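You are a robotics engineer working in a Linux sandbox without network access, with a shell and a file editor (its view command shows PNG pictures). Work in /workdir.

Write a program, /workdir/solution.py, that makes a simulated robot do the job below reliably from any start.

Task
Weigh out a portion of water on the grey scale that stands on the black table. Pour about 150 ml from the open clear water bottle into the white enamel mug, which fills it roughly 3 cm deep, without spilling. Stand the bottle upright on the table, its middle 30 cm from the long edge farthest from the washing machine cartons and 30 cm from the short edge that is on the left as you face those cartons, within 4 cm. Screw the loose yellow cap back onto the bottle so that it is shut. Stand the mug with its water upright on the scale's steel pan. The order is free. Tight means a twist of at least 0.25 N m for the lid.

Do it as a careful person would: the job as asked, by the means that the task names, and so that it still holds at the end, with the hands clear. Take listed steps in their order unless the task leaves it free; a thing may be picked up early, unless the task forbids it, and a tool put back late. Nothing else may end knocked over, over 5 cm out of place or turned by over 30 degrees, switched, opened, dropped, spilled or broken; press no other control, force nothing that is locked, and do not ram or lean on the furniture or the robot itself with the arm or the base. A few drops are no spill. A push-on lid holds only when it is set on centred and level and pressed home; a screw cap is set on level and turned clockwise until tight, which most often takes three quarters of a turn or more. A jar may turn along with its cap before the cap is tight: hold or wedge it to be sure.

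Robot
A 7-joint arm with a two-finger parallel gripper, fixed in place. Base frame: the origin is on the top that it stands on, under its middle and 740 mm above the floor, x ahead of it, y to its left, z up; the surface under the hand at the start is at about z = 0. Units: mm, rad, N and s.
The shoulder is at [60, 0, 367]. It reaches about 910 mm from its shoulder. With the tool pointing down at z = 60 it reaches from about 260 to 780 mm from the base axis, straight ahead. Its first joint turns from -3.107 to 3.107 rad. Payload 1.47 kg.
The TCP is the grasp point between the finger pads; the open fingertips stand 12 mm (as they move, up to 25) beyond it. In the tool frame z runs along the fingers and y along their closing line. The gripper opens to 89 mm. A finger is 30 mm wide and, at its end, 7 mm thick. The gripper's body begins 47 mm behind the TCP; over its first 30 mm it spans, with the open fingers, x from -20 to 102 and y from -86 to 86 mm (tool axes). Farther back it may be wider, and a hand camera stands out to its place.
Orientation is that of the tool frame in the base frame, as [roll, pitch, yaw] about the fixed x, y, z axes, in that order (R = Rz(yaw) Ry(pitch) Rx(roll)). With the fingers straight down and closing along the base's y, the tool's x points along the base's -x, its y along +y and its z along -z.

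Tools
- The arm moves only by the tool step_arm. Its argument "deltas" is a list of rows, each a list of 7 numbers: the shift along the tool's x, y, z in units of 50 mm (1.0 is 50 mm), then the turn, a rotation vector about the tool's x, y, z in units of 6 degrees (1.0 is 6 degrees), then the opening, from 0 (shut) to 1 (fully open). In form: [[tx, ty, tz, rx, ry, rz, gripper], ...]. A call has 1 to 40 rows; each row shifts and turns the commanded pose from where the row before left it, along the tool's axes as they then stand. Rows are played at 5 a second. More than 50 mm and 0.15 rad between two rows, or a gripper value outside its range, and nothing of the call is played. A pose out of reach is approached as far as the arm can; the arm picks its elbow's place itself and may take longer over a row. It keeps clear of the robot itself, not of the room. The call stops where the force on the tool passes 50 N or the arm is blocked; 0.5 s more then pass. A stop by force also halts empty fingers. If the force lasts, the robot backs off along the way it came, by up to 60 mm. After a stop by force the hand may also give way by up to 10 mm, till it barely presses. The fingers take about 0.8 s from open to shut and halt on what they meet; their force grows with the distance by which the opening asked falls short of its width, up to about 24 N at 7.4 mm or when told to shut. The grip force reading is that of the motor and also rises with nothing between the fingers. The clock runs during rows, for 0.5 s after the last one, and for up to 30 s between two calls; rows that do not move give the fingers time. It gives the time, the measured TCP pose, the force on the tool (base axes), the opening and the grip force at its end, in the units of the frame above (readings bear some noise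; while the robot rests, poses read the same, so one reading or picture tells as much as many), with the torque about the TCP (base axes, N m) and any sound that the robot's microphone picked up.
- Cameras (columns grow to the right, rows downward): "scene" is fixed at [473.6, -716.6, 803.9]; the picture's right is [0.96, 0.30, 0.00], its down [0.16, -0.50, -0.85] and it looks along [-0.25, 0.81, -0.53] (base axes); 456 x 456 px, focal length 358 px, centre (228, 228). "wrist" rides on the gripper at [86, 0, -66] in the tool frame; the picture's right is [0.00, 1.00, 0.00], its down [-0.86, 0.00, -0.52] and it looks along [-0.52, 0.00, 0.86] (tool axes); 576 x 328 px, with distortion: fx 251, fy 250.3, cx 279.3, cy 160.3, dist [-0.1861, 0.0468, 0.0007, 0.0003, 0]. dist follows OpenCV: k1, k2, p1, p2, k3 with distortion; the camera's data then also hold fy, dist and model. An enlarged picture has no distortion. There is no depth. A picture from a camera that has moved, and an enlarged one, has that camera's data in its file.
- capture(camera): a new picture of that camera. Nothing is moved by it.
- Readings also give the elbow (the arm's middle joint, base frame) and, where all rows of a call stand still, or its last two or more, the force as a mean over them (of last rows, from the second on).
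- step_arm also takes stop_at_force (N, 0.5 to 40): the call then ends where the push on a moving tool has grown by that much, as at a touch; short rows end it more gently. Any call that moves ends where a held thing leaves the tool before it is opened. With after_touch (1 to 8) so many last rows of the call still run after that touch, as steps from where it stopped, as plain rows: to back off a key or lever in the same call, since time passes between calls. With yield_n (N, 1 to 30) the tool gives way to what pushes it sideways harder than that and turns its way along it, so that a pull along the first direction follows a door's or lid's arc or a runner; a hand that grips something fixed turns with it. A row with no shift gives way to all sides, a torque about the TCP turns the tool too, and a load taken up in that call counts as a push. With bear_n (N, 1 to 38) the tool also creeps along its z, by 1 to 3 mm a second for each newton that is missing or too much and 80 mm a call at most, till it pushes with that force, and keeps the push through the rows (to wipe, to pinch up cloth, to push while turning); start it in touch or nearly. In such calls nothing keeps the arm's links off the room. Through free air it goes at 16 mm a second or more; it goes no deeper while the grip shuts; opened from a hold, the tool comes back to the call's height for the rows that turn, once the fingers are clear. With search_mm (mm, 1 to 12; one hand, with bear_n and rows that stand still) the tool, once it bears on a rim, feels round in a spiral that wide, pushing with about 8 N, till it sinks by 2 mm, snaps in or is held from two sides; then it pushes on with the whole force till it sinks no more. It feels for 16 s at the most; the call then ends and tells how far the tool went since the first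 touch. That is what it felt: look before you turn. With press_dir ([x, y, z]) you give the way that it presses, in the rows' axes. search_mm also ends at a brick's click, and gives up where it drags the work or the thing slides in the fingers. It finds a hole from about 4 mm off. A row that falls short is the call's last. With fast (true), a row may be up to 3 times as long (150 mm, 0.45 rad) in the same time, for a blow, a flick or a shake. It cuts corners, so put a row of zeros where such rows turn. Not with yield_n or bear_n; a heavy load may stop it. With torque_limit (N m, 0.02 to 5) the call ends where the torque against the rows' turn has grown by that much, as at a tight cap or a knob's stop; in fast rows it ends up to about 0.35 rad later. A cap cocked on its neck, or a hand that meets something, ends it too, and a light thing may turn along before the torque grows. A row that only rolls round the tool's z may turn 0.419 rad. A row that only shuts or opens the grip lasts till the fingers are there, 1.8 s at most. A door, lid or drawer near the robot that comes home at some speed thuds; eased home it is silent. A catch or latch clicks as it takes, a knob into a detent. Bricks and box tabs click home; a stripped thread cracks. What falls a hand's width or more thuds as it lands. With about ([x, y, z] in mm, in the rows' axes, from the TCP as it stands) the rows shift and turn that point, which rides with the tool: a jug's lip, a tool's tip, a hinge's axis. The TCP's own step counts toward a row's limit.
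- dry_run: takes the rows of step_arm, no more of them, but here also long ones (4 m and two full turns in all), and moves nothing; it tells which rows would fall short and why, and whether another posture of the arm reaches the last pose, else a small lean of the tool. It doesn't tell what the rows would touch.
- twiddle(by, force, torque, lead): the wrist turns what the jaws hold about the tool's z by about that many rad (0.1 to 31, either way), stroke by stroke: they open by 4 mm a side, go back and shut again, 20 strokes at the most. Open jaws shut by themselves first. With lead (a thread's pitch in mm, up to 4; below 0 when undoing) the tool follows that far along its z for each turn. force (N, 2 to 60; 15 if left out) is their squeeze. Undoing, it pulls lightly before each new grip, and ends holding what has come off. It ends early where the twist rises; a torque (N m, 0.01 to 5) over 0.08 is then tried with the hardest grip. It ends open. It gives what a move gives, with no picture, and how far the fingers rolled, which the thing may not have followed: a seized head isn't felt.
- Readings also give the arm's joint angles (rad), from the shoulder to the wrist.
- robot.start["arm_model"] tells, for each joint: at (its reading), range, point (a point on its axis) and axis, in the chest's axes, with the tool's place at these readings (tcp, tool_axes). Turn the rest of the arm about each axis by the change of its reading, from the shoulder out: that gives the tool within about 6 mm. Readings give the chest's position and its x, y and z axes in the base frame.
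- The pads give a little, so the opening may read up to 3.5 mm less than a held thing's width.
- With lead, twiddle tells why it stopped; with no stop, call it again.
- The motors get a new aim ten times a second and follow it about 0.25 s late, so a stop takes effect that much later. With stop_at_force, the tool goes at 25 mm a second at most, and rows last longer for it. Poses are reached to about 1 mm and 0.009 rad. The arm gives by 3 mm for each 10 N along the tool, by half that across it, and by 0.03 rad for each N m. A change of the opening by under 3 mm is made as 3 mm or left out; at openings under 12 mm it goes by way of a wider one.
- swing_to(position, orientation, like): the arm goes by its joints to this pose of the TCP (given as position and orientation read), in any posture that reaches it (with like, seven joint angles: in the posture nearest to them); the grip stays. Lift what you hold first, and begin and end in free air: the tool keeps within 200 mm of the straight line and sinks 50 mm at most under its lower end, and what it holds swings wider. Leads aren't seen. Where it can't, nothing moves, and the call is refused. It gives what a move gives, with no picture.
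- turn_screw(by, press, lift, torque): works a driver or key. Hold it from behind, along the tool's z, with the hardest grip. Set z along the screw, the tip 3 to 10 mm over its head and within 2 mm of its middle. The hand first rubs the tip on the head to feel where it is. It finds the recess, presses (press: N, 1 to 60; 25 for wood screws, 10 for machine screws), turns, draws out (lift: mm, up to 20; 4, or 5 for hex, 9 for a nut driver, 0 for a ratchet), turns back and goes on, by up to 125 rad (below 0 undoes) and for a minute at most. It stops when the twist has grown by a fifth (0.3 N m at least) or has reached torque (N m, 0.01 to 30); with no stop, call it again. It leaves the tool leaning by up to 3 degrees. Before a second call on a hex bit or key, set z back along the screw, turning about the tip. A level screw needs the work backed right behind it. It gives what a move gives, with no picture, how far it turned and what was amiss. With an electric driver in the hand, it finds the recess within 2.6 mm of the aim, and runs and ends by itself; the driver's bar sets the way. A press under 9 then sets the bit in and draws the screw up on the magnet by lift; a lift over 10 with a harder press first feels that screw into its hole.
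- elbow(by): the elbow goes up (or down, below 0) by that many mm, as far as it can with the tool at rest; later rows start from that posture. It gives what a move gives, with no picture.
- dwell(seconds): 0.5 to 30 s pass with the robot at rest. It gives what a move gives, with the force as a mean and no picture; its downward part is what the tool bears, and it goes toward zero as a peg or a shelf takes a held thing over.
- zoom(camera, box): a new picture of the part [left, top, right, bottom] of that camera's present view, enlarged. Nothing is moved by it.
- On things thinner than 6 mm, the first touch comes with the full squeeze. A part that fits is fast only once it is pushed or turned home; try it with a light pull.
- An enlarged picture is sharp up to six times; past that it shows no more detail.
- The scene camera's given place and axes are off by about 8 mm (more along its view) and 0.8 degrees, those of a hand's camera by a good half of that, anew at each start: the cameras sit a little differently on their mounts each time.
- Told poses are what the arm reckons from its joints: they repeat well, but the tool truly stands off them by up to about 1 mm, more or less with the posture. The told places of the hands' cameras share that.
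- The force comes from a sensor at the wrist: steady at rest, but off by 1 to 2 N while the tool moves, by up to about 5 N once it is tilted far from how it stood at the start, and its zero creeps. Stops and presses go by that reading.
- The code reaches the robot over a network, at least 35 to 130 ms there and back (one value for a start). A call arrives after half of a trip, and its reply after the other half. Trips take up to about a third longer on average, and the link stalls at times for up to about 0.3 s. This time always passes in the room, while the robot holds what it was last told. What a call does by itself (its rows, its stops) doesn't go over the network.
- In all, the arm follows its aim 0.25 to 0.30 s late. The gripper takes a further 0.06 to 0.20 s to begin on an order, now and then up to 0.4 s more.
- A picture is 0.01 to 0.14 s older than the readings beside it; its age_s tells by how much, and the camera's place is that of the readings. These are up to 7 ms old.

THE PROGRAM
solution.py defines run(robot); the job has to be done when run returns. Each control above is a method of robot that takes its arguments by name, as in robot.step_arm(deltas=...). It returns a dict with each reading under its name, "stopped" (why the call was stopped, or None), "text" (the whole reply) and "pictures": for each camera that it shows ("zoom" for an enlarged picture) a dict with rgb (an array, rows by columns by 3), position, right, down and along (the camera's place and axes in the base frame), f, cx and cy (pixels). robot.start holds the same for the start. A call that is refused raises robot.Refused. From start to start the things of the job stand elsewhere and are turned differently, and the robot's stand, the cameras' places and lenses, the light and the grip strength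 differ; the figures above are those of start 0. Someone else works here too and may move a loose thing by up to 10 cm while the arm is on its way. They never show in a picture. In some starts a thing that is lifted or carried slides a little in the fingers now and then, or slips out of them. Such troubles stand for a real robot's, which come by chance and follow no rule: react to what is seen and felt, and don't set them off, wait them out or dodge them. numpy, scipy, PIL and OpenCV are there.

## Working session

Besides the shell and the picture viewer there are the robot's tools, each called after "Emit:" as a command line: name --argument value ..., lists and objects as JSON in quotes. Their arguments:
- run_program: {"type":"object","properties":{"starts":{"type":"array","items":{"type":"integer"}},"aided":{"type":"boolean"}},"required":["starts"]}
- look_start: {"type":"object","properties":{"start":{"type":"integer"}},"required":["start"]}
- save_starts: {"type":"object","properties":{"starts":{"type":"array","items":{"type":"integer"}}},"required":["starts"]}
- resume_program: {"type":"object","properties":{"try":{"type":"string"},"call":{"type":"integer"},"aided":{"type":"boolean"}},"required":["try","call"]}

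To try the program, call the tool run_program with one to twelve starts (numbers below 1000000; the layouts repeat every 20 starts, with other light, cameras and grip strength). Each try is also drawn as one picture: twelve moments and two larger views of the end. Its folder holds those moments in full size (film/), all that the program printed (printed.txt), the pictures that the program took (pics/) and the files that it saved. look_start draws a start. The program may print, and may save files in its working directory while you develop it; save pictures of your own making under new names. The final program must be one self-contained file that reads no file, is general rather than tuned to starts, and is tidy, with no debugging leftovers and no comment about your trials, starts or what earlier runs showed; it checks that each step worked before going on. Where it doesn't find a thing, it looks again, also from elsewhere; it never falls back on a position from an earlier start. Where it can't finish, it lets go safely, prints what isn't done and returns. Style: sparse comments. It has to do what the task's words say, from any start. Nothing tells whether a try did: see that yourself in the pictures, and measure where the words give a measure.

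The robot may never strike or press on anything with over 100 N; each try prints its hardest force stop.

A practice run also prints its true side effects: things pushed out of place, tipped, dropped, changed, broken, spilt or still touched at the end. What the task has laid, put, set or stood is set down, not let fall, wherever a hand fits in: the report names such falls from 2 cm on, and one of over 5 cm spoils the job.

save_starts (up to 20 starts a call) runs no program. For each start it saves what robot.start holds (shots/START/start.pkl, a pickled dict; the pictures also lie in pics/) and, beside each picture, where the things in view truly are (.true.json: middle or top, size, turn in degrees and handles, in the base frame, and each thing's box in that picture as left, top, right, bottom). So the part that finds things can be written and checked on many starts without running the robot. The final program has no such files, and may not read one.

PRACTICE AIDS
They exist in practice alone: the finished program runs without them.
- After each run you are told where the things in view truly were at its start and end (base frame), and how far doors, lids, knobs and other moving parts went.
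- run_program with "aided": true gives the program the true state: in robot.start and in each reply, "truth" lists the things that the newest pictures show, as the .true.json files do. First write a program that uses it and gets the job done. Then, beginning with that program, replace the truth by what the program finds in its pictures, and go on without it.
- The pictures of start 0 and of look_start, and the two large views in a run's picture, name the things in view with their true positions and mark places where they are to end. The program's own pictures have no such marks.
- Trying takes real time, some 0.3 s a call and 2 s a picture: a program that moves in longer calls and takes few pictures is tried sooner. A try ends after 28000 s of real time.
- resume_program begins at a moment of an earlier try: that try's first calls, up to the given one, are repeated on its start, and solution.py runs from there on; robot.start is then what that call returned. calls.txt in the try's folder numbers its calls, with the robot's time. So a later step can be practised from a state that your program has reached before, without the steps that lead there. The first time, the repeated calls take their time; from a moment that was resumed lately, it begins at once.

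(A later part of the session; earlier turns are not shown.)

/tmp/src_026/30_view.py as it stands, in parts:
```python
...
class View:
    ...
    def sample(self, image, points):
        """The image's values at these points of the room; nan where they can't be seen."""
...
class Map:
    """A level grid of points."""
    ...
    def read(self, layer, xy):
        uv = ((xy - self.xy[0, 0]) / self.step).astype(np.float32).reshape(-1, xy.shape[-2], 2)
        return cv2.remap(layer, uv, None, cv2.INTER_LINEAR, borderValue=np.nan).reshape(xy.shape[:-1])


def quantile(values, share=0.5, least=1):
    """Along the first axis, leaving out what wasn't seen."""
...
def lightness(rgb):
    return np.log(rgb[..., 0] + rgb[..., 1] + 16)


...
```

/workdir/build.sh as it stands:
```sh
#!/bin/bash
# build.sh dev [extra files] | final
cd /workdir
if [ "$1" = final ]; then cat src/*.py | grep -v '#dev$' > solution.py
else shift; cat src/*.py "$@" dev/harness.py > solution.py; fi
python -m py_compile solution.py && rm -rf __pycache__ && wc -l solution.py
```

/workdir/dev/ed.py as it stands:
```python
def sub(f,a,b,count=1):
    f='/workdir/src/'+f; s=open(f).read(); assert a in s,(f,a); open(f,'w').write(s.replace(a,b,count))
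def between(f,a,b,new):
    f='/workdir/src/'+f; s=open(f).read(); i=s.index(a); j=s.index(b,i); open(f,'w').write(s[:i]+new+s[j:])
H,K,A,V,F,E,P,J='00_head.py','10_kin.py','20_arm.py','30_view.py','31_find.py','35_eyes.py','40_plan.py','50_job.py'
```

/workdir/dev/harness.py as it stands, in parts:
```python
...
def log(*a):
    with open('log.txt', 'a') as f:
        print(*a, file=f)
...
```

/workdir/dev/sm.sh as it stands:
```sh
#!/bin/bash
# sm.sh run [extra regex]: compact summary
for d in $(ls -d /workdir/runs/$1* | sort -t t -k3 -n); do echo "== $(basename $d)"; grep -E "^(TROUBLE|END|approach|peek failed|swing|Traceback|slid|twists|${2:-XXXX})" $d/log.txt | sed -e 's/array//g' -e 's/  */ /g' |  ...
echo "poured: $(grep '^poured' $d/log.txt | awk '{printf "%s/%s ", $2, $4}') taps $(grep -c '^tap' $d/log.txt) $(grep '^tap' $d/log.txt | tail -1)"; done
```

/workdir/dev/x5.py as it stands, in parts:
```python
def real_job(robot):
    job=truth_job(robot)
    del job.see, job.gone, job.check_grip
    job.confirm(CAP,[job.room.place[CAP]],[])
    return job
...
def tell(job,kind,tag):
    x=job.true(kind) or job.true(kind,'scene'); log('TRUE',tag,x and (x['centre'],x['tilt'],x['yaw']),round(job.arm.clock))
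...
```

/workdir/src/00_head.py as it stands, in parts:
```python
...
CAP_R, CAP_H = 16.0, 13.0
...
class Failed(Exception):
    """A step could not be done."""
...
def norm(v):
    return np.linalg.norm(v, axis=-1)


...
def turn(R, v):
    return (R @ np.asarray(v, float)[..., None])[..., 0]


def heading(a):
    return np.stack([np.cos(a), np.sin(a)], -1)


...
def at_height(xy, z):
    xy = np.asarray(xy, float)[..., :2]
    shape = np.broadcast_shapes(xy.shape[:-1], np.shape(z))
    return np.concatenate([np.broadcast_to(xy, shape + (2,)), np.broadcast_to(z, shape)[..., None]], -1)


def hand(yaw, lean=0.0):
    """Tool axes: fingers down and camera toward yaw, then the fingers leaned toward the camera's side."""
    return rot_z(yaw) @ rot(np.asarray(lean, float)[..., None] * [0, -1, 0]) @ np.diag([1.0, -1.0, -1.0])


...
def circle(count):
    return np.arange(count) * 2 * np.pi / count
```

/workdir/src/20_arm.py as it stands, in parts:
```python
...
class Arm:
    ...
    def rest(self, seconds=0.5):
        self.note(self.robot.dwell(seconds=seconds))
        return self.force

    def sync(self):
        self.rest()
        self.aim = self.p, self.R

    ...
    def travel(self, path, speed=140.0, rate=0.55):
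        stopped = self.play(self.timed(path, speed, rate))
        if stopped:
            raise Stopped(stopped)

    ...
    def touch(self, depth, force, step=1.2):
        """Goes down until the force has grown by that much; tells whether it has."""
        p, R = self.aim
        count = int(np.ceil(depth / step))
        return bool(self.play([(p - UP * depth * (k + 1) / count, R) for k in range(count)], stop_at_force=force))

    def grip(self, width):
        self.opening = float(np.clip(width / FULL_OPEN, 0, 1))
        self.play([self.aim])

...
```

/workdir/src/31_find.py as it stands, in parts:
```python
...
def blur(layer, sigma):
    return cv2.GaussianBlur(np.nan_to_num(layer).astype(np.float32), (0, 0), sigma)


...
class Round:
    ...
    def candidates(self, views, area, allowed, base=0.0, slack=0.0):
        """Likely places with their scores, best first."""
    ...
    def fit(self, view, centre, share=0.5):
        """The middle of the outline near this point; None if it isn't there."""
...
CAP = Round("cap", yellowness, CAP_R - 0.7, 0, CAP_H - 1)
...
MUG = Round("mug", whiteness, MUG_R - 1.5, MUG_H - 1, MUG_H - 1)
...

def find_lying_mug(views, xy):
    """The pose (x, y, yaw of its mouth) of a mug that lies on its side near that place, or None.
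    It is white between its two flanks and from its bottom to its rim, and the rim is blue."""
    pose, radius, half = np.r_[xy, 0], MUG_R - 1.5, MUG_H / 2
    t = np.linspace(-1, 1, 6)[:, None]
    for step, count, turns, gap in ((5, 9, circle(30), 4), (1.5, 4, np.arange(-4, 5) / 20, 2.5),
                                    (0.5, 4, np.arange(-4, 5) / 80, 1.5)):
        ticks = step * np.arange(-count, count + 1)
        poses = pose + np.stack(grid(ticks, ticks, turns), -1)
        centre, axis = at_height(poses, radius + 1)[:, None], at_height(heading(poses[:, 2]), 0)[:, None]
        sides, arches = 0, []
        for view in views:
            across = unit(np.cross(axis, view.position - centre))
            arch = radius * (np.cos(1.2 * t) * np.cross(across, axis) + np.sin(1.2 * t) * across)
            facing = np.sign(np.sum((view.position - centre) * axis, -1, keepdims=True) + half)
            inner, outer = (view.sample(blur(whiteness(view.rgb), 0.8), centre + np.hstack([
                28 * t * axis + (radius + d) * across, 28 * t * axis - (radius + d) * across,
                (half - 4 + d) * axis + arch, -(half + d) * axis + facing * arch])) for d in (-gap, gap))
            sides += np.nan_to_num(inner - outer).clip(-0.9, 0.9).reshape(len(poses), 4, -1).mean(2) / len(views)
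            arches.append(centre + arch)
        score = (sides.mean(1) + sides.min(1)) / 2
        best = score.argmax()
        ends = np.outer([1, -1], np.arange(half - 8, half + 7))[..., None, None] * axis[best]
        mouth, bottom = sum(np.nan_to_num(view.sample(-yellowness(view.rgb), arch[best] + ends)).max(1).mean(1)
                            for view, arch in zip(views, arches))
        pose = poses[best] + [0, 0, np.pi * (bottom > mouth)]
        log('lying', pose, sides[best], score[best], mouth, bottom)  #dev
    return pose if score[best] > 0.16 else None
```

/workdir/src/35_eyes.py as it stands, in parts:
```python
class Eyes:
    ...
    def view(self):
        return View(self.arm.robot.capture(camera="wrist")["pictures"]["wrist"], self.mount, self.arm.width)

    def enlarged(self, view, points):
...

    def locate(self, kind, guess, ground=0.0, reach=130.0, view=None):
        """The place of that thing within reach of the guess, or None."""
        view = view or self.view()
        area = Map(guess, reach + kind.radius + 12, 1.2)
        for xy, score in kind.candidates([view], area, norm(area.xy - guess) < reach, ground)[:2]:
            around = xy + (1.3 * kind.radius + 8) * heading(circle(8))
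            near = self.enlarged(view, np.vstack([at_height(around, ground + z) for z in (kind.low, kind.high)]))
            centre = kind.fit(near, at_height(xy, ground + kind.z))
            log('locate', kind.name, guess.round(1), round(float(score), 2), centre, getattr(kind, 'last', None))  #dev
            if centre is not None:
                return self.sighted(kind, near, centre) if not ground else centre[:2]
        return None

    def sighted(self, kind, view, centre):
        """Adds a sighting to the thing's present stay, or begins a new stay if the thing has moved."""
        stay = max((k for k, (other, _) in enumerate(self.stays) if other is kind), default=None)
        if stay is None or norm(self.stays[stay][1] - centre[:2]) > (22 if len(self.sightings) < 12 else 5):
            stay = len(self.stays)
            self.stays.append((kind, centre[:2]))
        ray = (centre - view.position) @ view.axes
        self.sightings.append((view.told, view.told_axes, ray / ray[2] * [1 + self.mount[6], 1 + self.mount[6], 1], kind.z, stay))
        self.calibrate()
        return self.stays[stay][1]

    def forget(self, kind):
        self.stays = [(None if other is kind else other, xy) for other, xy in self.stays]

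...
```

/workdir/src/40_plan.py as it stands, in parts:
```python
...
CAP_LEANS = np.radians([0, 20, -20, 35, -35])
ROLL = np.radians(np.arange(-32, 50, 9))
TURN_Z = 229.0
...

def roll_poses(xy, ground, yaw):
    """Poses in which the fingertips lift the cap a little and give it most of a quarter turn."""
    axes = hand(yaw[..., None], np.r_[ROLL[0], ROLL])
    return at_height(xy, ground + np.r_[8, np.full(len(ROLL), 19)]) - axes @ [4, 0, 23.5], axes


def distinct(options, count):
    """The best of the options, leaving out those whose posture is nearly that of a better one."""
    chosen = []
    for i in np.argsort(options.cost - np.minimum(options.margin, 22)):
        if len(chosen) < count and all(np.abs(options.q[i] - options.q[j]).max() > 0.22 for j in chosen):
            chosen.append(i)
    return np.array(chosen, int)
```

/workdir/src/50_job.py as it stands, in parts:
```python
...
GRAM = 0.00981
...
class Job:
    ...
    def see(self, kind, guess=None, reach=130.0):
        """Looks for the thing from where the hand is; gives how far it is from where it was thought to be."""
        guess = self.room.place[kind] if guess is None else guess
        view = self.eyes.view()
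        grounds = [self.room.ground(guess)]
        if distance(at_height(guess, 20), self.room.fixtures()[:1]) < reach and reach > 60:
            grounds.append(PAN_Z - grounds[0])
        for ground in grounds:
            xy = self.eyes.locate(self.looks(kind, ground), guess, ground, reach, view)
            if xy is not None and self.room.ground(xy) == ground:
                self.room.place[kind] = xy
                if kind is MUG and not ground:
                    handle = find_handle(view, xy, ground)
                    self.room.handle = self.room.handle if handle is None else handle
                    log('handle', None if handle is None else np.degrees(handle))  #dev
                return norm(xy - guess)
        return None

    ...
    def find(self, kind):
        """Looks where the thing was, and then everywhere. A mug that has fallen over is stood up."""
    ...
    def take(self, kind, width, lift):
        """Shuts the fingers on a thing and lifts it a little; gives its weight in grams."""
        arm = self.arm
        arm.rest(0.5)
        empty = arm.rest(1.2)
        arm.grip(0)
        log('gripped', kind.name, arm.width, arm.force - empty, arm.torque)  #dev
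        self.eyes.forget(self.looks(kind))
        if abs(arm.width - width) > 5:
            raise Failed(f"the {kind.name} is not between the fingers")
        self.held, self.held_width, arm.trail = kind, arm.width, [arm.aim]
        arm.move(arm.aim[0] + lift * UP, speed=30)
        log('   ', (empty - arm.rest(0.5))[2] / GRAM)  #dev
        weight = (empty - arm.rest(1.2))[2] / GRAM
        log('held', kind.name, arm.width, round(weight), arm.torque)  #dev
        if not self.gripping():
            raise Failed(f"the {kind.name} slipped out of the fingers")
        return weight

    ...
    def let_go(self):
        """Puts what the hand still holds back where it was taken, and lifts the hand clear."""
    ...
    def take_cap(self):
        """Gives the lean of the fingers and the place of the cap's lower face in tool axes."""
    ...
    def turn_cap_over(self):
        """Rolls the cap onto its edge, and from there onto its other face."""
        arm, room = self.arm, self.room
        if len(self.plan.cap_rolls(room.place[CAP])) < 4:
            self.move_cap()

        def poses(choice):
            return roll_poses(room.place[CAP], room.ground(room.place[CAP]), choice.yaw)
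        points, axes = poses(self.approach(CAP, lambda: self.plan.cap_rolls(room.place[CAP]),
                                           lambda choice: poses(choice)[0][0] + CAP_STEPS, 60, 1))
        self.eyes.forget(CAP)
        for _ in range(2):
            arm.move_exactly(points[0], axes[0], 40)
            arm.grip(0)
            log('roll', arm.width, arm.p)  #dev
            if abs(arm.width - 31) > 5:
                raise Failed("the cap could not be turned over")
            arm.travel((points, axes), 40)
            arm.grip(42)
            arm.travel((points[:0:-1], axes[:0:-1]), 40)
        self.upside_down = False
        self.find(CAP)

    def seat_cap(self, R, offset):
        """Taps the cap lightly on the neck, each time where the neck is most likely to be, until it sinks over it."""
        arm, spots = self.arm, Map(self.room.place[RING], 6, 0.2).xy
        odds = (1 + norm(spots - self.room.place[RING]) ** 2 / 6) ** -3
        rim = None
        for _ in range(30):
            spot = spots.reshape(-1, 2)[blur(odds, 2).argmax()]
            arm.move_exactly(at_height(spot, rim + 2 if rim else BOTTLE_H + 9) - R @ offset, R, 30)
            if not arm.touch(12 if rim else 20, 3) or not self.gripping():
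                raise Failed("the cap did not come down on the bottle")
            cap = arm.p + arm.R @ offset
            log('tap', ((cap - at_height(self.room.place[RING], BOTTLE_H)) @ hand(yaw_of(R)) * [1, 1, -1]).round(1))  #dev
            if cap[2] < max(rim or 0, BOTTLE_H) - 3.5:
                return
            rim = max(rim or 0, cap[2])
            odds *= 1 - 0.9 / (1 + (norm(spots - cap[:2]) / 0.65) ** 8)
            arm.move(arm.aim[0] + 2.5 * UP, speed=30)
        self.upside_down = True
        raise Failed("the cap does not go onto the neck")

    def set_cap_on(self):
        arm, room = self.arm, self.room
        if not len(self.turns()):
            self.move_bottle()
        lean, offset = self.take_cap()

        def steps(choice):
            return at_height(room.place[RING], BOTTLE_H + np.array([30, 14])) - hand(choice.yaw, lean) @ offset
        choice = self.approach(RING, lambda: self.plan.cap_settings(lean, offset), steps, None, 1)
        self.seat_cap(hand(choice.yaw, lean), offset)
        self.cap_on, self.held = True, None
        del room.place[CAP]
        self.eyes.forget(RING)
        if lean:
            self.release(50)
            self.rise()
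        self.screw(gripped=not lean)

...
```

```bash
cd /workdir && cat > /tmp/e.py <<'EOF'
exec(open('/workdir/dev/ed.py').read())
sub(P,'ROLL = np.radians(np.arange(-32, 50, 9))','ROLL = np.radians(np.arange(-30, 61, 10))')
between(P,'def roll_poses','def distinct','''def roll_poses(xy, ground, yaw):
    """Poses in which the fingertips lift the cap a little and give it a quarter turn."""
    axes = hand(yaw[..., None], np.r_[ROLL[0], ROLL])
    return at_height(xy, ground + np.r_[CAP_H / 2, np.full(len(ROLL), 20)]) - axes @ [3.3, 0, 25.3], axes


''')
sub(F,'def find_lying_mug','''def is_hollow(view, xy, ground):
    """Whether the cap shows its inside, which has a dark groove between its middle and its rim."""
    rays = xy + np.arange(1, 15.1, 0.5)[:, None, None] * heading(circle(36))
    shade = view.sample(blur(lightness(view.rgb), 1), at_height(rays, ground + CAP_H))
    inner, outer = np.fmax.accumulate(shade), np.fmax.accumulate(shade[::-1])[::-1]
    return bool(quantile(np.max(np.minimum(inner, outer) - shade, 0), 0.7) > 0.45)


def find_lying_mug''')
between(E,'    def locate(','    def sighted','''    def locate(self, kind, guess, ground, reach, view):
        """The place of that thing within reach of the guess and an enlarged view of it, or two Nones."""
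        area = Map(guess, reach + kind.radius + 12, 1.2)
        for xy, _ in kind.candidates([view], area, norm(area.xy - guess) < reach, ground)[:2]:
            around = xy + (1.3 * kind.radius + 8) * heading(circle(8))
            near = self.enlarged(view, np.vstack([at_height(around, ground + z) for z in (kind.low, kind.high)]))
            centre = kind.fit(near, at_height(xy, ground + kind.z))
            log('locate', kind.name, guess.round(1), round(float(_), 2), centre, getattr(kind, 'last', None))  #dev
            if centre is not None:
                return centre[:2] if ground else self.sighted(kind, near, centre), near
        return None, None

''')
sub(J,'            xy = self.eyes.locate(self.looks','            xy, near = self.eyes.locate(self.looks')
sub(J,'''                if kind is MUG and not ground:
''','''                if kind is CAP and is_hollow(near, xy, ground):
                    log('hollow')  #dev
                    self.upside_down = True
                if kind is MUG and not ground:
''')
sub(J,'''        self.upside_down = True
        raise Failed("the cap does not go onto the neck")''','''        raise Failed("the cap does not go onto the neck")''')
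sub(J,'''        lean, offset = self.take_cap()

        def steps''','''        lean, offset = self.take_cap()
        if self.upside_down:
            raise Failed("the cap is upside down")

        def steps''')
sub(J,'''            arm.travel((points, axes), 40)
            arm.grip(42)
''','''            arm.travel((points, axes), 40)
            arm.touch(7, 2, 0.6)
            log('roll down', arm.p - points[-1], arm.force)  #dev
            arm.grip(42)
''')
sub(J,'''        self.eyes.forget(CAP)
        for _ in range(2):''','''        self.eyes.forget(CAP)
        self.upside_down = False
        for _ in range(2):''')
sub(J,'''        self.upside_down = False
        self.find(CAP)''','''        self.find(CAP)''')
sub(J,'''        arm.rest(0.5)
        empty = arm.rest(1.2)''','''        empty = arm.steady_force()''')
sub(J,'''        log('   ', (empty - arm.rest(0.5))[2] / GRAM)  #dev
        weight = (empty - arm.rest(1.2))[2] / GRAM''','''        weight = (empty - arm.steady_force())[2] / GRAM''')
sub(A,'''    def sync(self):''','''    def steady_force(self):
        self.rest()
        return self.rest(1.2)

    def sync(self):''')
EOF
python /tmp/e.py && cat > dev/x6.py <<'EOF'


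def run(robot):
    job=real_job(robot)
    def attempt(f):
        log('DO',f.__name__,round(job.arm.clock))
        try: f()
        except Failed as t:
            log('TROUBLE', t); job.let_go()
            try: job.find(CAP)
            except Failed as t: log('TROUBLE', t); return False
        return True
    for k in range(4):
        ok=attempt(job.turn_cap_over); tell(job,CAP,'cap%d seen upside down %s'%(k,job.upside_down))
        if not ok: break
EOF
./build.sh dev dev/rooms.py dev/x3.py dev/x5.py dev/x6.py
```

```text
2215 solution.py
```

Emit:
run_program --starts '[2,7,9,17]' --aided true

```text
start 2: the program ran to its end; ended at 388 s after 305 calls; force stops 0; side effects: none; picture: runs/042_start2/film.png
truly, at the start (base frame, mm): water bottle middle [405.0, -42.0, 107.0], turned 59.0 degrees; enamel mug middle [515.0, -381.0, 40.0], turned -9.0 degrees; shop scale pan top [192.0, -450.0, 105.0], turned 90.0 degrees; shop scale middle [212.0, -450.0, 210.0], turned 90.0 degrees; shop scale tare button middle [356.0, -390.0, 64.0], slid to -0.0 (shut 0.0, open 2.0)
truly, at the end (base frame, mm): water bottle middle [405.0, -42.0, 107.0], turned 59.0 degrees; enamel mug middle [515.0, -381.0, 40.0], turned -9.0 degrees; shop scale pan top [192.0, -450.0, 105.0], turned 90.0 degrees; lid middle [465.0, -175.0, 7.0], turned -40.0 degrees
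truly, parts that move: shop scale tare button slides from 0 (shut) to 2 (open) mm: -0 at the start, -0 to -0 on the way, -0 at the end

start 7: the program ran to its end; ended at 368 s after 298 calls; force stops 0; side effects: none; picture: runs/042_start7/film.png
truly, at the start (base frame, mm): water bottle middle [537.0, 149.0, 107.0], turned -43.0 degrees; enamel mug middle [597.0, 276.0, 40.0], turned -32.0 degrees; shop scale pan top [458.0, -178.0, 105.0], turned 135.0 degrees; shop scale tare button middle [531.0, -20.0, 64.0], slid to -0.0 (shut 0.0, open 2.0); shop scale middle [472.0, -164.0, 210.0], turned 135.0 degrees
truly, at the end (base frame, mm): water bottle middle [537.0, 149.0, 107.0], turned -43.0 degrees; enamel mug middle [597.0, 276.0, 40.0], turned -32.0 degrees; shop scale pan top [458.0, -178.0, 105.0], turned 135.0 degrees; lid middle [388.0, 221.0, 7.0], turned 176.0 degrees; shop scale middle [472.0, -164.0, 210.0], turned 135.0 degrees
truly, parts that move: shop scale tare button slides from 0 (shut) to 2 (open) mm: -0 at the start, -0 to -0 on the way, -0 at the end

start 9: the program ran to its end; ended at 412 s after 308 calls; force stops 0; side effects: none; picture: runs/042_start9/film.png
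truly, at the start (base frame, mm): water bottle middle [258.0, 146.0, 107.0], turned 47.0 degrees; enamel mug middle [457.0, 51.0, 40.0], turned -173.0 degrees; shop scale pan top [450.0, -224.0, 105.0], turned -180.0 degrees; shop scale tare button middle [390.0, -60.0, 64.0], slid to -0.0 (shut 0.0, open 2.0)
truly, at the end (base frame, mm): water bottle middle [258.0, 146.0, 107.0], turned 47.0 degrees; enamel mug middle [457.0, 51.0, 40.0], turned -173.0 degrees; shop scale pan top [450.0, -224.0, 105.0], turned -180.0 degrees; lid middle [537.0, 170.0, 7.0], turned 45.0 degrees; shop scale tare button middle [390.0, -60.0, 64.0], slid to -0.0 (shut 0.0, open 2.0)
truly, parts that move: shop scale tare button slides from 0 (shut) to 2 (open) mm: -0 at the start, -0 to -0 on the way, -0 at the end; eighth clear tape length turns from 0 (shut) to 140 (open) degrees: 0 at the start, 0 to 0 on the way, 0 at the end; seventh clear tape length turns from 0 (shut) to 140 (open) degrees: 0 at the start, 0 to 0 on the way, 0 at the end; clear tape end turns from 0 (shut) to 140 (open) degrees: 0 at the start, 0 to 0 on the way, 0 at the end; sixth clear tape length turns from 0 (shut) to 140 (open) degrees: 0 at the start, 0 to 0 on the way, 0 at the end; fifth clear tape length turns from 0 (shut) to 140 (open) degrees: -0 at the start, -0 to -0 on the way, -0 at the end; orange gun hub spring slides from 0 (shut) to 4 (open) mm: -0 at the start, -0 to -0 on the way, -0 at the end; orange gun brake knob turns from 0 (shut) to 180 (open) degrees: 0 at the start, 0 to 0 on the way, 0 at the end

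start 17: the program ran to its end; ended at 430 s after 333 calls; force stops 0; side effects: none; picture: runs/042_start17/film.png
truly, at the start (base frame, mm): water bottle middle [194.0, -295.0, 107.0], turned -24.0 degrees; enamel mug middle [395.0, 258.0, 40.0], turned 39.0 degrees; packing table top [491.0, 74.0, 0.0], turned 45.0 degrees; shop scale pan top [625.0, -59.0, 105.0], turned -135.0 degrees; shop scale tare button middle [467.0, 14.0, 64.0], slid to -0.0 (shut 0.0, open 2.0); shop scale middle [611.0, -45.0, 210.0], turned -135.0 degrees
truly, at the end (base frame, mm): water bottle middle [194.0, -295.0, 107.0], turned -24.0 degrees; enamel mug middle [395.0, 258.0, 40.0], turned 39.0 degrees; packing table top [491.0, 74.0, 0.0], turned 45.0 degrees; shop scale pan top [625.0, -59.0, 105.0], turned -135.0 degrees; lid middle [334.0, -131.0, 7.0], turned 4.0 degrees; shop scale middle [611.0, -45.0, 210.0], turned -135.0 degrees
truly, parts that move: shop scale tare button slides from 0 (shut) to 2 (open) mm: -0 at the start, -0 to -0 on the way, -0 at the end
```

```bash
cd /workdir && for d in runs/042*; do echo "== $d"; grep -E "^(TROUBLE|TRUE cap|roll down|approach|Trace)" $d/log.txt | sed -e 's/array//g' -e 's/  */ /g' | cut -c1-100 | awk '/^roll down/{printf "%s ", $0; next}{print}' | sed -e 's/roll down//g' | cut -c1-200; done
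```

```text
== runs/042_start17
approach broken off cap 0
 [-0.79 0.59 -4.09] [-0.41 0. 0.56]  [-0.09 -0.01 -4.29] [-0.31 0.11 0.76] TRUE cap0 seen upside down True ([341.0, -165.0, 7.0], 180, 15.0) 175
approach broken off cap 0
 [-0.39 0.1 -4.09] [-0.6 0. 0.53]  [ 0.31 -0. -4.29] [-0.34 -0.04 0.64] TRUE cap1 seen upside down False ([339.0, -154.0, 7.0], 0, 20.0) 258
approach broken off cap 0
 [ 0.28 -0.21 -2.99] [-0.43 -0.03 0.79]  [-0.42 -0.11 -3.79] [-0.61 -0.08 0.68] TRUE cap2 seen upside down True ([337.0, -143.0, 7.0], 180, 4.0) 339
approach broken off cap 0
 [-0.22 0.63 -4.19] [-0.49 0.18 0.31]  [ 0.18 1.03 -4.49] [-0.57 0.15 0.47] TRUE cap3 seen upside down False ([334.0, -131.0, 7.0], 0, 4.0) 430
== runs/042_start2
approach broken off cap 0
 [-0.03 -0.4 -4.29] [ 0.65 -0.73 -0.37]  [-0.13 0.3 -4.29] [ 0.68 -0.91 -0.35] TRUE cap0 seen upside down True ([427.0, -203.0, 7.0], 180, -178.0) 100
approach broken off cap 0
 [-0.54 0.14 -4.19] [ 0.56 -0.58 -0.43]  [-0.24 -0.06 -4.19] [ 0.84 -0.5 -0.29] TRUE cap1 seen upside down False ([448.0, -184.0, 7.0], 0, -72.0) 220
approach broken off cap 0
 [ 0.05 0.92 -2.19] [-0.14 0.01 0.18]  [-0.65 0.02 -3.89] [0.06 0.33 0.48] TRUE cap2 seen upside down True ([456.0, -181.0, 7.0], 180, -95.0) 305
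approach broken off cap 0
 [ 0.23 0.4 -4.19] [-0.4 0.1 0.34]  [ 0.13 0.2 -3.89] [ 0. -0.09 0.21] TRUE cap3 seen upside down False ([465.0, -175.0, 7.0], 0, -40.0) 388
== runs/042_start7
approach broken off cap 0
 [-0.36 0.09 -3.89] [-0.09 0.41 0.8 ]  [-0.16 -0.11 -4.09] [-0.02 0.73 0.85] TRUE cap0 seen upside down True None 150
approach broken off cap 0
 [-0.14 0.79 -4.09] [-0.11 0.49 0.97]  [-0.34 0.89 -4.09] [-0.06 0.53 0.95] TRUE cap1 seen upside down False ([398.0, 222.0, 7.0], 0, -70.0) 221
approach broken off cap 0
 [ 0.46 0.82 -4.09] [-0.16 0.75 0.94]  [-0.14 -0.28 -4.19] [0.08 0.78 1.02] TRUE cap2 seen upside down True ([394.0, 232.0, 7.0], 180, 115.0) 292
approach broken off cap 0
 [ 0.36 -0.18 -3.79] [0.11 0.36 0.64]  [-0.44 -0.78 -3.59] [-0.09 0.21 0.68] TRUE cap3 seen upside down False ([388.0, 221.0, 7.0], 0, 176.0) 368
== runs/042_start9
approach broken off cap 0
 [-0.23 0.27 -4.49] [ 0.21 -0.63 0.29]  [-0.33 0.27 -4.79] [ 0.34 -0.57 0.08] TRUE cap0 seen upside down True ([545.0, 163.0, 7.0], 180, 35.0) 174
approach broken off cap 0
 [ 0.36 -0.09 -3.99] [0.15 0.21 0.19]  [-0.34 0.51 -3.99] [0.05 0.14 0.24] TRUE cap1 seen upside down False ([551.0, 154.0, 7.0], 0, 38.0) 251
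approach broken off cap 0
 [-0.44 -0.11 -4.49] [ 0.22 -0.52 0.22]  [ 0.26 -0.01 -4.59] [ 0.21 -0.56 0.13] TRUE cap2 seen upside down True ([545.0, 161.0, 7.0], 180, 46.0) 333
approach broken off cap 0
 [ 0.9 -1.27 -4.49] [ 0.59 -0.65 0.03]  [ 0.4 0.63 -4.49] [ 0.51 -0.86 -0.13] TRUE cap3 seen upside down False ([537.0, 170.0, 7.0], 0, 45.0) 412
```

```bash
cd /workdir && ./build.sh dev
```

```text
2121 solution.py
```

Emit:
run_program --starts '[42,63,64,46,49,45,47,48]'

```text
start 42: the program ran to its end; ended at 608 s after 450 calls; force stops 0; side effects: none; picture: runs/043_start42/film.png
truly, at the start (base frame, mm): water bottle middle [405.0, -42.0, 107.0], turned 59.0 degrees; enamel mug middle [515.0, -382.0, 40.0], turned -9.0 degrees; shop scale pan top [192.0, -450.0, 105.0], turned 90.0 degrees; lid middle [430.0, -210.0, 7.0], turned -90.0 degrees
truly, at the end (base frame, mm): water bottle middle [171.0, -166.0, 107.0], turned -5.0 degrees; enamel mug middle [213.0, -461.0, 145.0], turned -85.0 degrees; shop scale pan top [192.0, -450.0, 105.0], turned 90.0 degrees; shop scale middle [212.0, -450.0, 210.0], turned 90.0 degrees; shop scale tare button middle [355.0, -390.0, 64.0], slid to -0.0 (shut 0.0, open 2.0); lid middle [171.0, -166.0, 210.0], turned -85.0 degrees
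truly, parts that move: shop scale tare button slides from 0 (shut) to 2 (open) mm: -0 at the start, -0 to -0 on the way, -0 at the end

start 63: the program ran to its end; ended at 471 s after 339 calls; force stops 0; side effects: none; picture: runs/043_start63/film.png
truly, at the start (base frame, mm): water bottle middle [630.0, -14.0, 107.0], turned -99.0 degrees; enamel mug middle [300.0, 79.0, 40.0], turned 77.0 degrees; packing table top [250.0, 245.0, 0.0], turned 180.0 degrees; shop scale pan top [250.0, 450.0, 105.0], turned 0.0 degrees; shop scale tare button middle [310.0, 286.0, 64.0], slid to -0.0 (shut 0.0, open 2.0); shop scale middle [250.0, 430.0, 210.0], turned 0.0 degrees
truly, at the end (base frame, mm): water bottle middle [554.0, 358.0, 107.0], turned -94.0 degrees; enamel mug middle [249.0, 446.0, 145.0], turned 121.0 degrees; packing table top [250.0, 245.0, 0.0], turned 180.0 degrees; shop scale pan top [250.0, 450.0, 105.0], turned 0.0 degrees; shop scale middle [250.0, 430.0, 210.0], turned 0.0 degrees; shop scale tare button middle [310.0, 286.0, 64.0], slid to -0.0 (shut 0.0, open 2.0); lid middle [554.0, 358.0, 210.0], turned -84.0 degrees
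truly, parts that move: shop scale tare button slides from 0 (shut) to 2 (open) mm: -0 at the start, -0 to -0 on the way, -0 at the end

start 64: the program ran to its end; ended at 454 s after 346 calls; force stops 0; side effects: none; picture: runs/043_start64/film.png
truly, at the start (base frame, mm): water bottle middle [543.0, -36.0, 107.0], turned -121.0 degrees; enamel mug middle [340.0, -38.0, 40.0], turned -102.0 degrees; shop scale pan top [200.0, 475.0, 105.0], turned 0.0 degrees
truly, at the end (base frame, mm): water bottle middle [499.0, 399.0, 107.0], turned -92.0 degrees; enamel mug middle [205.0, 466.0, 145.0], turned 65.0 degrees; shop scale pan top [200.0, 475.0, 105.0], turned 0.0 degrees; shop scale middle [200.0, 455.0, 210.0], turned 0.0 degrees; shop scale tare button middle [260.0, 311.0, 64.0], slid to -0.0 (shut 0.0, open 2.0); lid middle [499.0, 399.0, 210.0], turned -67.0 degrees
truly, parts that move: shop scale tare button slides from 0 (shut) to 2 (open) mm: -0 at the start, -0 to -0 on the way, -0 at the end; orange gun brake knob turns from 0 (shut) to 180 (open) degrees: 0 at the start, 0 to 0 on the way, 0 at the end

start 46: the program ran to its end; ended at 1200 s after 912 calls; force stops 0; side effects: none; picture: runs/043_start46/film.png
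truly, at the start (base frame, mm): water bottle middle [610.0, 278.0, 107.0], turned 174.0 degrees; enamel mug middle [550.0, 171.0, 40.0], turned -12.0 degrees; packing table top [250.0, 245.0, 0.0], turned 180.0 degrees; shop scale pan top [250.0, 447.0, 105.0], turned 0.0 degrees; shop scale tare button middle [310.0, 283.0, 64.0], slid to -0.0 (shut 0.0, open 2.0); lid middle [490.0, 70.0, 7.0], turned 180.0 degrees; shop scale middle [250.0, 427.0, 210.0], turned 0.0 degrees
truly, at the end (base frame, mm): water bottle middle [558.0, 327.0, 107.0], turned 63.0 degrees; enamel mug middle [257.0, 439.0, 145.0], turned 61.0 degrees; packing table top [250.0, 245.0, 0.0], turned 180.0 degrees; shop scale middle [250.0, 427.0, 210.0], turned 0.0 degrees; shop scale tare button middle [310.0, 283.0, 64.0], slid to -0.0 (shut 0.0, open 2.0); lid middle [558.0, 327.0, 210.0], turned -121.0 degrees
truly, parts that move: shop scale tare button slides from 0 (shut) to 2 (open) mm: -0 at the start, -0 to -0 on the way, -0 at the end; orange gun hub turns from 0 (shut) to 360 (open) degrees: -0 at the start, -0 to -0 on the way, -0 at the end; orange gun brake knob turns from 0 (shut) to 180 (open) degrees: 0 at the start, 0 to 0 on the way, 0 at the end; orange gun hub spring slides from 0 (shut) to 4 (open) mm: -0 at the start, -0 to -0 on the way, -0 at the end; orange gun wiper turns from -20 (shut) to 50 (open) degrees: 0 at the start, 0 to 0 on the way, 0 at the end; orange gun tape guide turns from 0 (shut) to 38 (open) degrees: -0.2 at the start, -0.2 to -0.2 on the way, -0.2 at the end; orange gun roller turns from 0 (shut) to 360 (open) degrees: -0 at the start, -0 to -0 on the way, -0 at the end

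start 49: the program ran to its end; ended at 509 s after 403 calls; force stops 0; side effects: none; picture: runs/043_start49/film.png
truly, at the start (base frame, mm): water bottle middle [258.0, 146.0, 107.0], turned 47.0 degrees; enamel mug middle [457.0, 51.0, 40.0], turned -173.0 degrees; shop scale pan top [450.0, -224.0, 105.0], turned -180.0 degrees
truly, at the end (base frame, mm): water bottle middle [147.0, -243.0, 107.0], turned -82.0 degrees; enamel mug middle [455.0, -216.0, 145.0], turned -38.0 degrees; shop scale pan top [450.0, -224.0, 105.0], turned -180.0 degrees; shop scale middle [450.0, -204.0, 210.0], turned -180.0 degrees; shop scale tare button middle [390.0, -60.0, 64.0], slid to -0.0 (shut 0.0, open 2.0); lid middle [147.0, -243.0, 210.0], turned -1.0 degrees
truly, parts that move: shop scale tare button slides from 0 (shut) to 2 (open) mm: -0 at the start, -0 to -0 on the way, -0 at the end; clear tape end turns from 0 (shut) to 140 (open) degrees: 0 at the start, 0 to 0 on the way, 0 at the end; eighth clear tape length turns from 0 (shut) to 140 (open) degrees: 0 at the start, 0 to 0 on the way, 0 at the end; seventh clear tape length turns from 0 (shut) to 140 (open) degrees: 0 at the start, 0 to 0 on the way, 0 at the end; sixth clear tape length turns from 0 (shut) to 140 (open) degrees: 0 at the start, 0 to 0 on the way, 0 at the end

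start 45: the program ran to its end; ended at 643 s after 494 calls; force stops 0; side effects: none; picture: runs/043_start45/film.png
truly, at the start (base frame, mm): water bottle middle [383.0, 57.0, 107.0], turned -128.0 degrees; enamel mug middle [497.0, -164.0, 40.0], turned -162.0 degrees; shop scale pan top [230.0, -406.0, 105.0], turned 135.0 degrees; shop scale middle [244.0, -392.0, 210.0], turned 135.0 degrees; shop scale tare button middle [303.0, -248.0, 64.0], slid to -0.0 (shut 0.0, open 2.0)
truly, at the end (base frame, mm): water bottle middle [1.0, -208.0, 107.0], turned 147.0 degrees; enamel mug middle [244.0, -404.0, 145.0], turned -72.0 degrees; shop scale pan top [230.0, -406.0, 105.0], turned 135.0 degrees; shop scale middle [244.0, -392.0, 210.0], turned 135.0 degrees; shop scale tare button middle [303.0, -248.0, 64.0], slid to -0.0 (shut 0.0, open 2.0); lid middle [1.0, -208.0, 210.0], turned -105.0 degrees
truly, parts that move: shop scale tare button slides from 0 (shut) to 2 (open) mm: -0 at the start, -0 to -0 on the way, -0 at the end; eighth clear tape length turns from 0 (shut) to 140 (open) degrees: 0 at the start, 0 to 0 on the way, 0 at the end; clear tape end turns from 0 (shut) to 140 (open) degrees: 0 at the start, 0 to 0 on the way, 0 at the end; seventh clear tape length turns from 0 (shut) to 140 (open) degrees: 0 at the start, 0 to 0 on the way, 0 at the end

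start 47: the program ran to its end; ended at 524 s after 378 calls; force stops 0; side effects: none; picture: runs/043_start47/film.png
truly, at the start (base frame, mm): water bottle middle [537.0, 149.0, 107.0], turned -43.0 degrees; enamel mug middle [597.0, 276.0, 40.0], turned -32.0 degrees; shop scale pan top [458.0, -178.0, 105.0], turned 135.0 degrees; lid middle [452.0, 156.0, 7.0], turned -45.0 degrees
truly, at the end (base frame, mm): water bottle middle [214.0, 6.0, 107.0], turned -69.0 degrees; enamel mug middle [481.0, -169.0, 145.0], turned -32.0 degrees; shop scale pan top [458.0, -178.0, 105.0], turned 135.0 degrees; shop scale middle [472.0, -164.0, 210.0], turned 135.0 degrees; shop scale tare button middle [531.0, -20.0, 64.0], slid to -0.0 (shut 0.0, open 2.0); lid middle [214.0, 6.0, 210.0], turned 150.0 degrees
truly, parts that move: shop scale tare button slides from 0 (shut) to 2 (open) mm: -0 at the start, -0 to -0 on the way, -0 at the end

start 48: the program ran to its end; ended at 544 s after 409 calls; force stops 0; side effects: none; picture: runs/043_start48/film.png
truly, at the start (base frame, mm): water bottle middle [411.0, 758.0, 107.0], turned 104.0 degrees; enamel mug middle [485.0, 379.0, 40.0], turned 15.0 degrees; shop scale pan top [192.0, 450.0, 105.0], turned 90.0 degrees; shop scale middle [212.0, 450.0, 210.0], turned 90.0 degrees; shop scale tare button middle [356.0, 510.0, 64.0], slid to -0.0 (shut 0.0, open 2.0)
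truly, at the end (base frame, mm): water bottle middle [153.0, 748.0, 107.0], turned 90.0 degrees; enamel mug middle [221.0, 457.0, 145.0], turned 61.0 degrees; shop scale pan top [192.0, 450.0, 105.0], turned 90.0 degrees; shop scale middle [212.0, 450.0, 210.0], turned 90.0 degrees; shop scale tare button middle [356.0, 510.0, 64.0], slid to -0.0 (shut 0.0, open 2.0); lid middle [153.0, 748.0, 210.0], turned -66.0 degrees
truly, parts that move: shop scale tare button slides from 0 (shut) to 2 (open) mm: -0 at the start, -0 to -0 on the way, -0 at the end; orange gun tape guide turns from 0 (shut) to 38 (open) degrees: -0.2 at the start, -0.2 to -0.2 on the way, -0.2 at the end; orange gun roller turns from 0 (shut) to 360 (open) degrees: -0 at the start, -0 to -0 on the way, -0 at the end; orange gun hub spring slides from 0 (shut) to 4 (open) mm: -0 at the start, -0 to -0 on the way, -0 at the end; orange gun brake knob turns from 0 (shut) to 180 (open) degrees: 0 at the start, 0 to 0 on the way, 0 at the end; clear tape end turns from 0 (shut) to 140 (open) degrees: 0 at the start, 0 to 0 on the way, 0 at the end; eighth clear tape length turns from 0 (shut) to 140 (open) degrees: 0 at the start, 0 to 0 on the way, 0 at the end; seventh clear tape length turns from 0 (shut) to 140 (open) degrees: 0 at the start, 0 to 0 on the way, 0 at the end
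```

```bash
cd /workdir && W=200 N=30 dev/sm.sh 043 'checked|hollow'; cat runs/043_*/printed.txt
```

```text
== 043_start42
slid 5.0
swing refused 2 [-0.94 0.23 0.52 1.93 2.09 -0.57 2.03] [-0.81 -0.02 0.29 2.15 1.41 -0.03 1.37] [ 471.6 -374.3 335.9] [ 533.18 -363.98 421.47]
swing refused 2 [-0.89 -0.02 0.36 2.15 1.41 -0.02 1.37] [-0.74 -0.26 0.13 2.38 0.7 0.5 0.73] [ 533.5 -364.8 425.1] [ 490.93 -260.29 378.98]
twists [ 3 4 3 4 4 2 3 4 4 -1 3 3 3 3 3 7 20 25 32] True
twists [35 33 35] True
checked {'bottle': ([ 171.89, -166.17]), 'mug': ([ 211.61, -446.28])} [ 153.05 -151.65]
END 608 [] []
poured: 0/140 105/240 143/275 148/285  taps 2 tap [-0.5 -0.3 -6.2]
== 043_start45
peek failed 0
slid 6.0
peek failed 0
twists [ 2 4 3 4 4 2 3 3 3 4 3 3 4 3 3 4 18 27 32] True
twists [34 35 30 32] True
checked {'bottle': ([ 0.73, -208.13]), 'mug': ([ 239.74, -390.64])} [ 4.16 -211.58]
END 642 [] []
poured: 0/140 114/245 148/285  taps 4 tap [-0.2 -0.7 -6.4]
== 043_start46
slid 15.0
peek failed 149
slid 22.5
TROUBLE no more water comes out of the bottle 375 [376.5 448.8 250.3] 59.2
checked {'cap': ([489.9 , 70.62]), 'bottle': ([545.75, 321.68]), 'mug': ([249.24, 426. ])} [548.35 346.95]
TROUBLE no more water comes out of the bottle 491 [375.8 447.7 251.3] 58.9
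checked {'cap': ([489.95, 70.54]), 'bottle': ([545.31, 309.48]), 'mug': ([249.22, 426.04])} [548.35 346.95]
TROUBLE no more water comes out of the bottle 626 [376.3 448.4 252.6] 59.2
checked {'cap': ([489.91, 70.57]), 'bottle': ([545.42, 305.63]), 'mug': ([248.98, 426.18])} [548.35 346.95]
TROUBLE no more water comes out of the bottle 755 [377.4 447.8 252.1] 59.2
checked {'cap': ([489.94, 70.51]), 'bottle': ([543.51, 300.98]), 'mug': ([249.07, 426.09])} [548.35 346.95]
slid 4.0
peek failed 155
swing stopped the held thing left the tool; the commanded pose is now the measured one
TROUBLE the held thing left the tool; the commanded pose is now the measured one 991 [490.4 72.2 265.9] 0.0
checked {'cap': ([489.63, 73.15]), 'bottle': ([556.63, 328.72]), 'mug': ([249.03, 426.08])} [548.35 346.95]
twists [3 3 4 3 3 2 3 2 3 3 2 3 3 4 4 2 3 2] True
twists [ 3 3 3 4 3 12 15 26 20 22 19 23 23 19 23 23 25 28 26 22 24 23 25 23 30 21 26 29 23 22] True
checked {'bottle': ([557.89, 328.18]), 'mug': ([248.91, 426.03])} [548.35 346.95]
END 1199 [] ['no more water comes out of the bottle', 'no more water comes out of the bottle', 'no more water comes out of the bottle', 'no more water comes out of the bottle', 'the held thing left th
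poured: 0/140 116/510 116/510 116/510 116/510 116/510 116/510 116/510 116/510 116/510 116/510 116/510 116/515 116/515 116/515 116/515 135/515 135/515 135/515 135/515 135/515 135/515 135/515 135/515 153/515 153/515 153/15 153/515 153/515 153/515 153/515  taps 1 tap [-0.4  0.2 -6.2]
== 043_start47
slid 8.0
twists [ 4 5 4 4 4 5 4 4 4 4 5 4 6 17 24 33 33 33] True
checked {'bottle': ([213.86, 6.09]), 'mug': ([ 467.86, -161.01])} [214.16 4.42]
END 524 [] []
poured: 0/140 104/240 152/295  taps 1 tap [ 0.4  0.1 -7.5]
== 043_start48
slid 8.0
slid 12.0
approach broken off bottle 0
twists [ 2 3 3 4 3 3 3 4 3 3 3 4 4 4 5 20 24 31 33 36] True
checked {'bottle': ([152.82, 747.97]), 'mug': ([213.58, 443.81])} [153.95 747.65]
END 544 [] []
poured: 0/140 110/230 148/280  taps 1 tap [-0.1  0.2 -6.7]
== 043_start49
twists [ 3 3 3 -1 3 2 3 4 2 2 2 4 3 9 22 27 30 35 30 30 34] True
checked {'bottle': ([ 146.41, -243.35]), 'mug': ([ 443.12, -206.66])} [ 148.35 -248.05]
END 509 [] []
poured: 0/140 105/245 145/280  taps 3 tap [-0.9 -0.7 -6.6]
== 043_start63
slid 5.5
twists [ 4 5 4 4 4 5 4 4 4 5 4 4 4 10 16 21 27 32 32 33] True
checked {'bottle': ([554.84, 358.32]), 'mug': ([257.57, 432.98])} [551.35 343.95]
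END 471 [] []
poured: 0/140 108/275 150/285  taps 1 tap [-0.2 -0.2 -6.6]
== 043_start64
twists [ 4 4 5 4 4 4 4 5 4 6 4 5 4 16 23 29 36 37 35] True
checked {'bottle': ([498.82, 399.78]), 'mug': ([198.06, 452.93])} [498.65 399.05]
END 454 [] []
poured: 0/140 109/245 148/280  taps 1 tap [ 0.3 -0.1 -6.2]
```

```bash
cd /workdir && grep -vE "^(  mount|  there|locate|  press|handle|guesses)" runs/043_start46/log.txt | sed -e 's/array//g' -e 's/  */ /g' | cut -c1-150 | sed -n 1,48p; echo; grep -E "^(held bottle|  pour|    run|poured|in hand)" runs/043_start63/log.txt | sed -e 's/  */ /g'
```

```text
STEP finding the things, and all that follows 0
room [248. 248. -0.] [252. 451. -0.01] [548.35 346.95] [548.35 346.95] [([-248.51, 207.33, 0. , 125. , 210.98, 106.64, 12. , 1.56])]
STEP standing the mug on the scale 120
gripped mug 8.8 [ 0.45 -0.14 0.78] [-0.07 -0.24 0.01]
held mug 8.4 148 [0.01 0.05 0.01]
 stop: stopped in row 13: the force on the tool changed by as much as was asked; the commanded pose now lies on the r [233.8 394.7 202.8]
down mug True [233.9 394.7 202.9] [-0.04 -0.12 0.47] 8.4 0.0
STEP reading the scale 168
poured 0 shown 140 tare None
STEP pouring the portion 180
gripped bottle 60.8 [ 0.1 -0.23 0.03] [0.03 0.05 0.2 ]
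held bottle 60.8 11 [0.03 0.04 0.21]
in hand 3.0 -15.0 2.34 60.8
slid 15.0
in hand 3.5 -15.5 2.44 60.8
mug moved 2.0471343930815653
in hand 3.0 -16.0 2.35 60.4
 run [ 0. 46. 65. 77.] -17
 pour 239 99.0 99.25 felt 116 expected 0 sum 116
in hand 1.0 -16.0 2.28 59.2
poured 116 shown 510 tare 140
poured 116 shown 510 tare 140
poured 116 shown 510 tare 140
peek failed 149
in hand 0.0 -16.0 2.39 59.2
in hand -10.0 -22.5 2.36 58.9
slid 22.5
 stop: stopped in row 29: the force on the tool changed by as much as was asked; the commanded pose now lies on the r [548. 346.8 134.1]
down bottle True [548. 346.8 134.1] [ 0.91 -1.38 1.49] 59.2 22.5
STEP reading the scale 278
poured 116 shown 510 tare 140
poured 116 shown 510 tare 140
poured 116 shown 510 tare 140
poured 116 shown 510 tare 140
STEP pouring the portion 303
gripped bottle 59.2 [ 0.04 -0.11 0.1 ] [-0.16 0.03 0.12]
held bottle 59.2 66 [-0.11 0.02 0.11]
in hand -2.0 0.0 1.98 59.2
in hand 4.5 -3.5 2.04 59.2
mug moved 0.3160191699065964
in hand 5.0 -3.5 2.16 59.2
 run [ 0. -1. -2.] 77
 pour 356 96.22 96.16 felt -3 expected 0 sum 116
 run [0. 0. 3. 5. 3.] 86
 pour 364 97.5 97.65 felt 5 expected 0 sum 116
 run [ 0. -4. -8.] 71
 pour 369 98.77 98.71 felt -12 expected 0 sum 116
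TROUBLE no more water comes out of the bottle 375 [376.5 448.8 250.3] 59.2

poured 0 shown 140 tare None
held bottle 60.0 413 [-0.03 0.03 0.19]
in hand 1.0 -1.5 2.75 60.0
in hand 1.0 -1.5 1.78 60.0
in hand 1.0 -1.5 1.79 60.0
 run [0. 0. 0.] -421
 pour 229 69.43 69.64 felt 0 expected 0 sum 0
 run [ 0. -1. -1.] -435
 pour 235 75.16 75.36 felt -2 expected 0 sum 0
 run [ 0. -1. -1.] -437
 pour 240 78.1 78.15 felt -2 expected 0 sum 0
 run [ 0. 6. 11. 13. 18. 16. 15.] -413
 pour 252 80.39 80.44 felt 23 expected 0 sum 23
 run [ 0. 9. 17. 19. 25. 28. 31. 30.] -394
 pour 265 81.95 82.15 felt 44 expected 37 sum 64
 run [0. 4. 7. 8. 9.] -357
 pour 273 83.23 83.31 felt 14 expected 25 sum 78
 run [ 0. 8. 15. 21.] -335
 pour 280 84.5 84.65 felt 32 expected 30 sum 108
in hand -1.0 -5.5 1.58 59.2
poured 108 shown 275 tare 140
in hand 3.0 -6.0 1.62 59.2
in hand 1.5 -7.0 1.67 59.2
 run [0. 1. 2.] -315
 pour 308 83.15 83.28 felt 3 expected 0 sum 135
 run [ 0. 4. 6. 7. 11.] -301
 pour 316 85.14 85.28 felt 17 expected 14 sum 150
in hand 1.5 -6.5 1.67 59.2
poured 150 shown 285 tare 140
in hand 1.5 -6.5 1.69 59.2
in hand 2.5 -7.5 1.84 59.2
```

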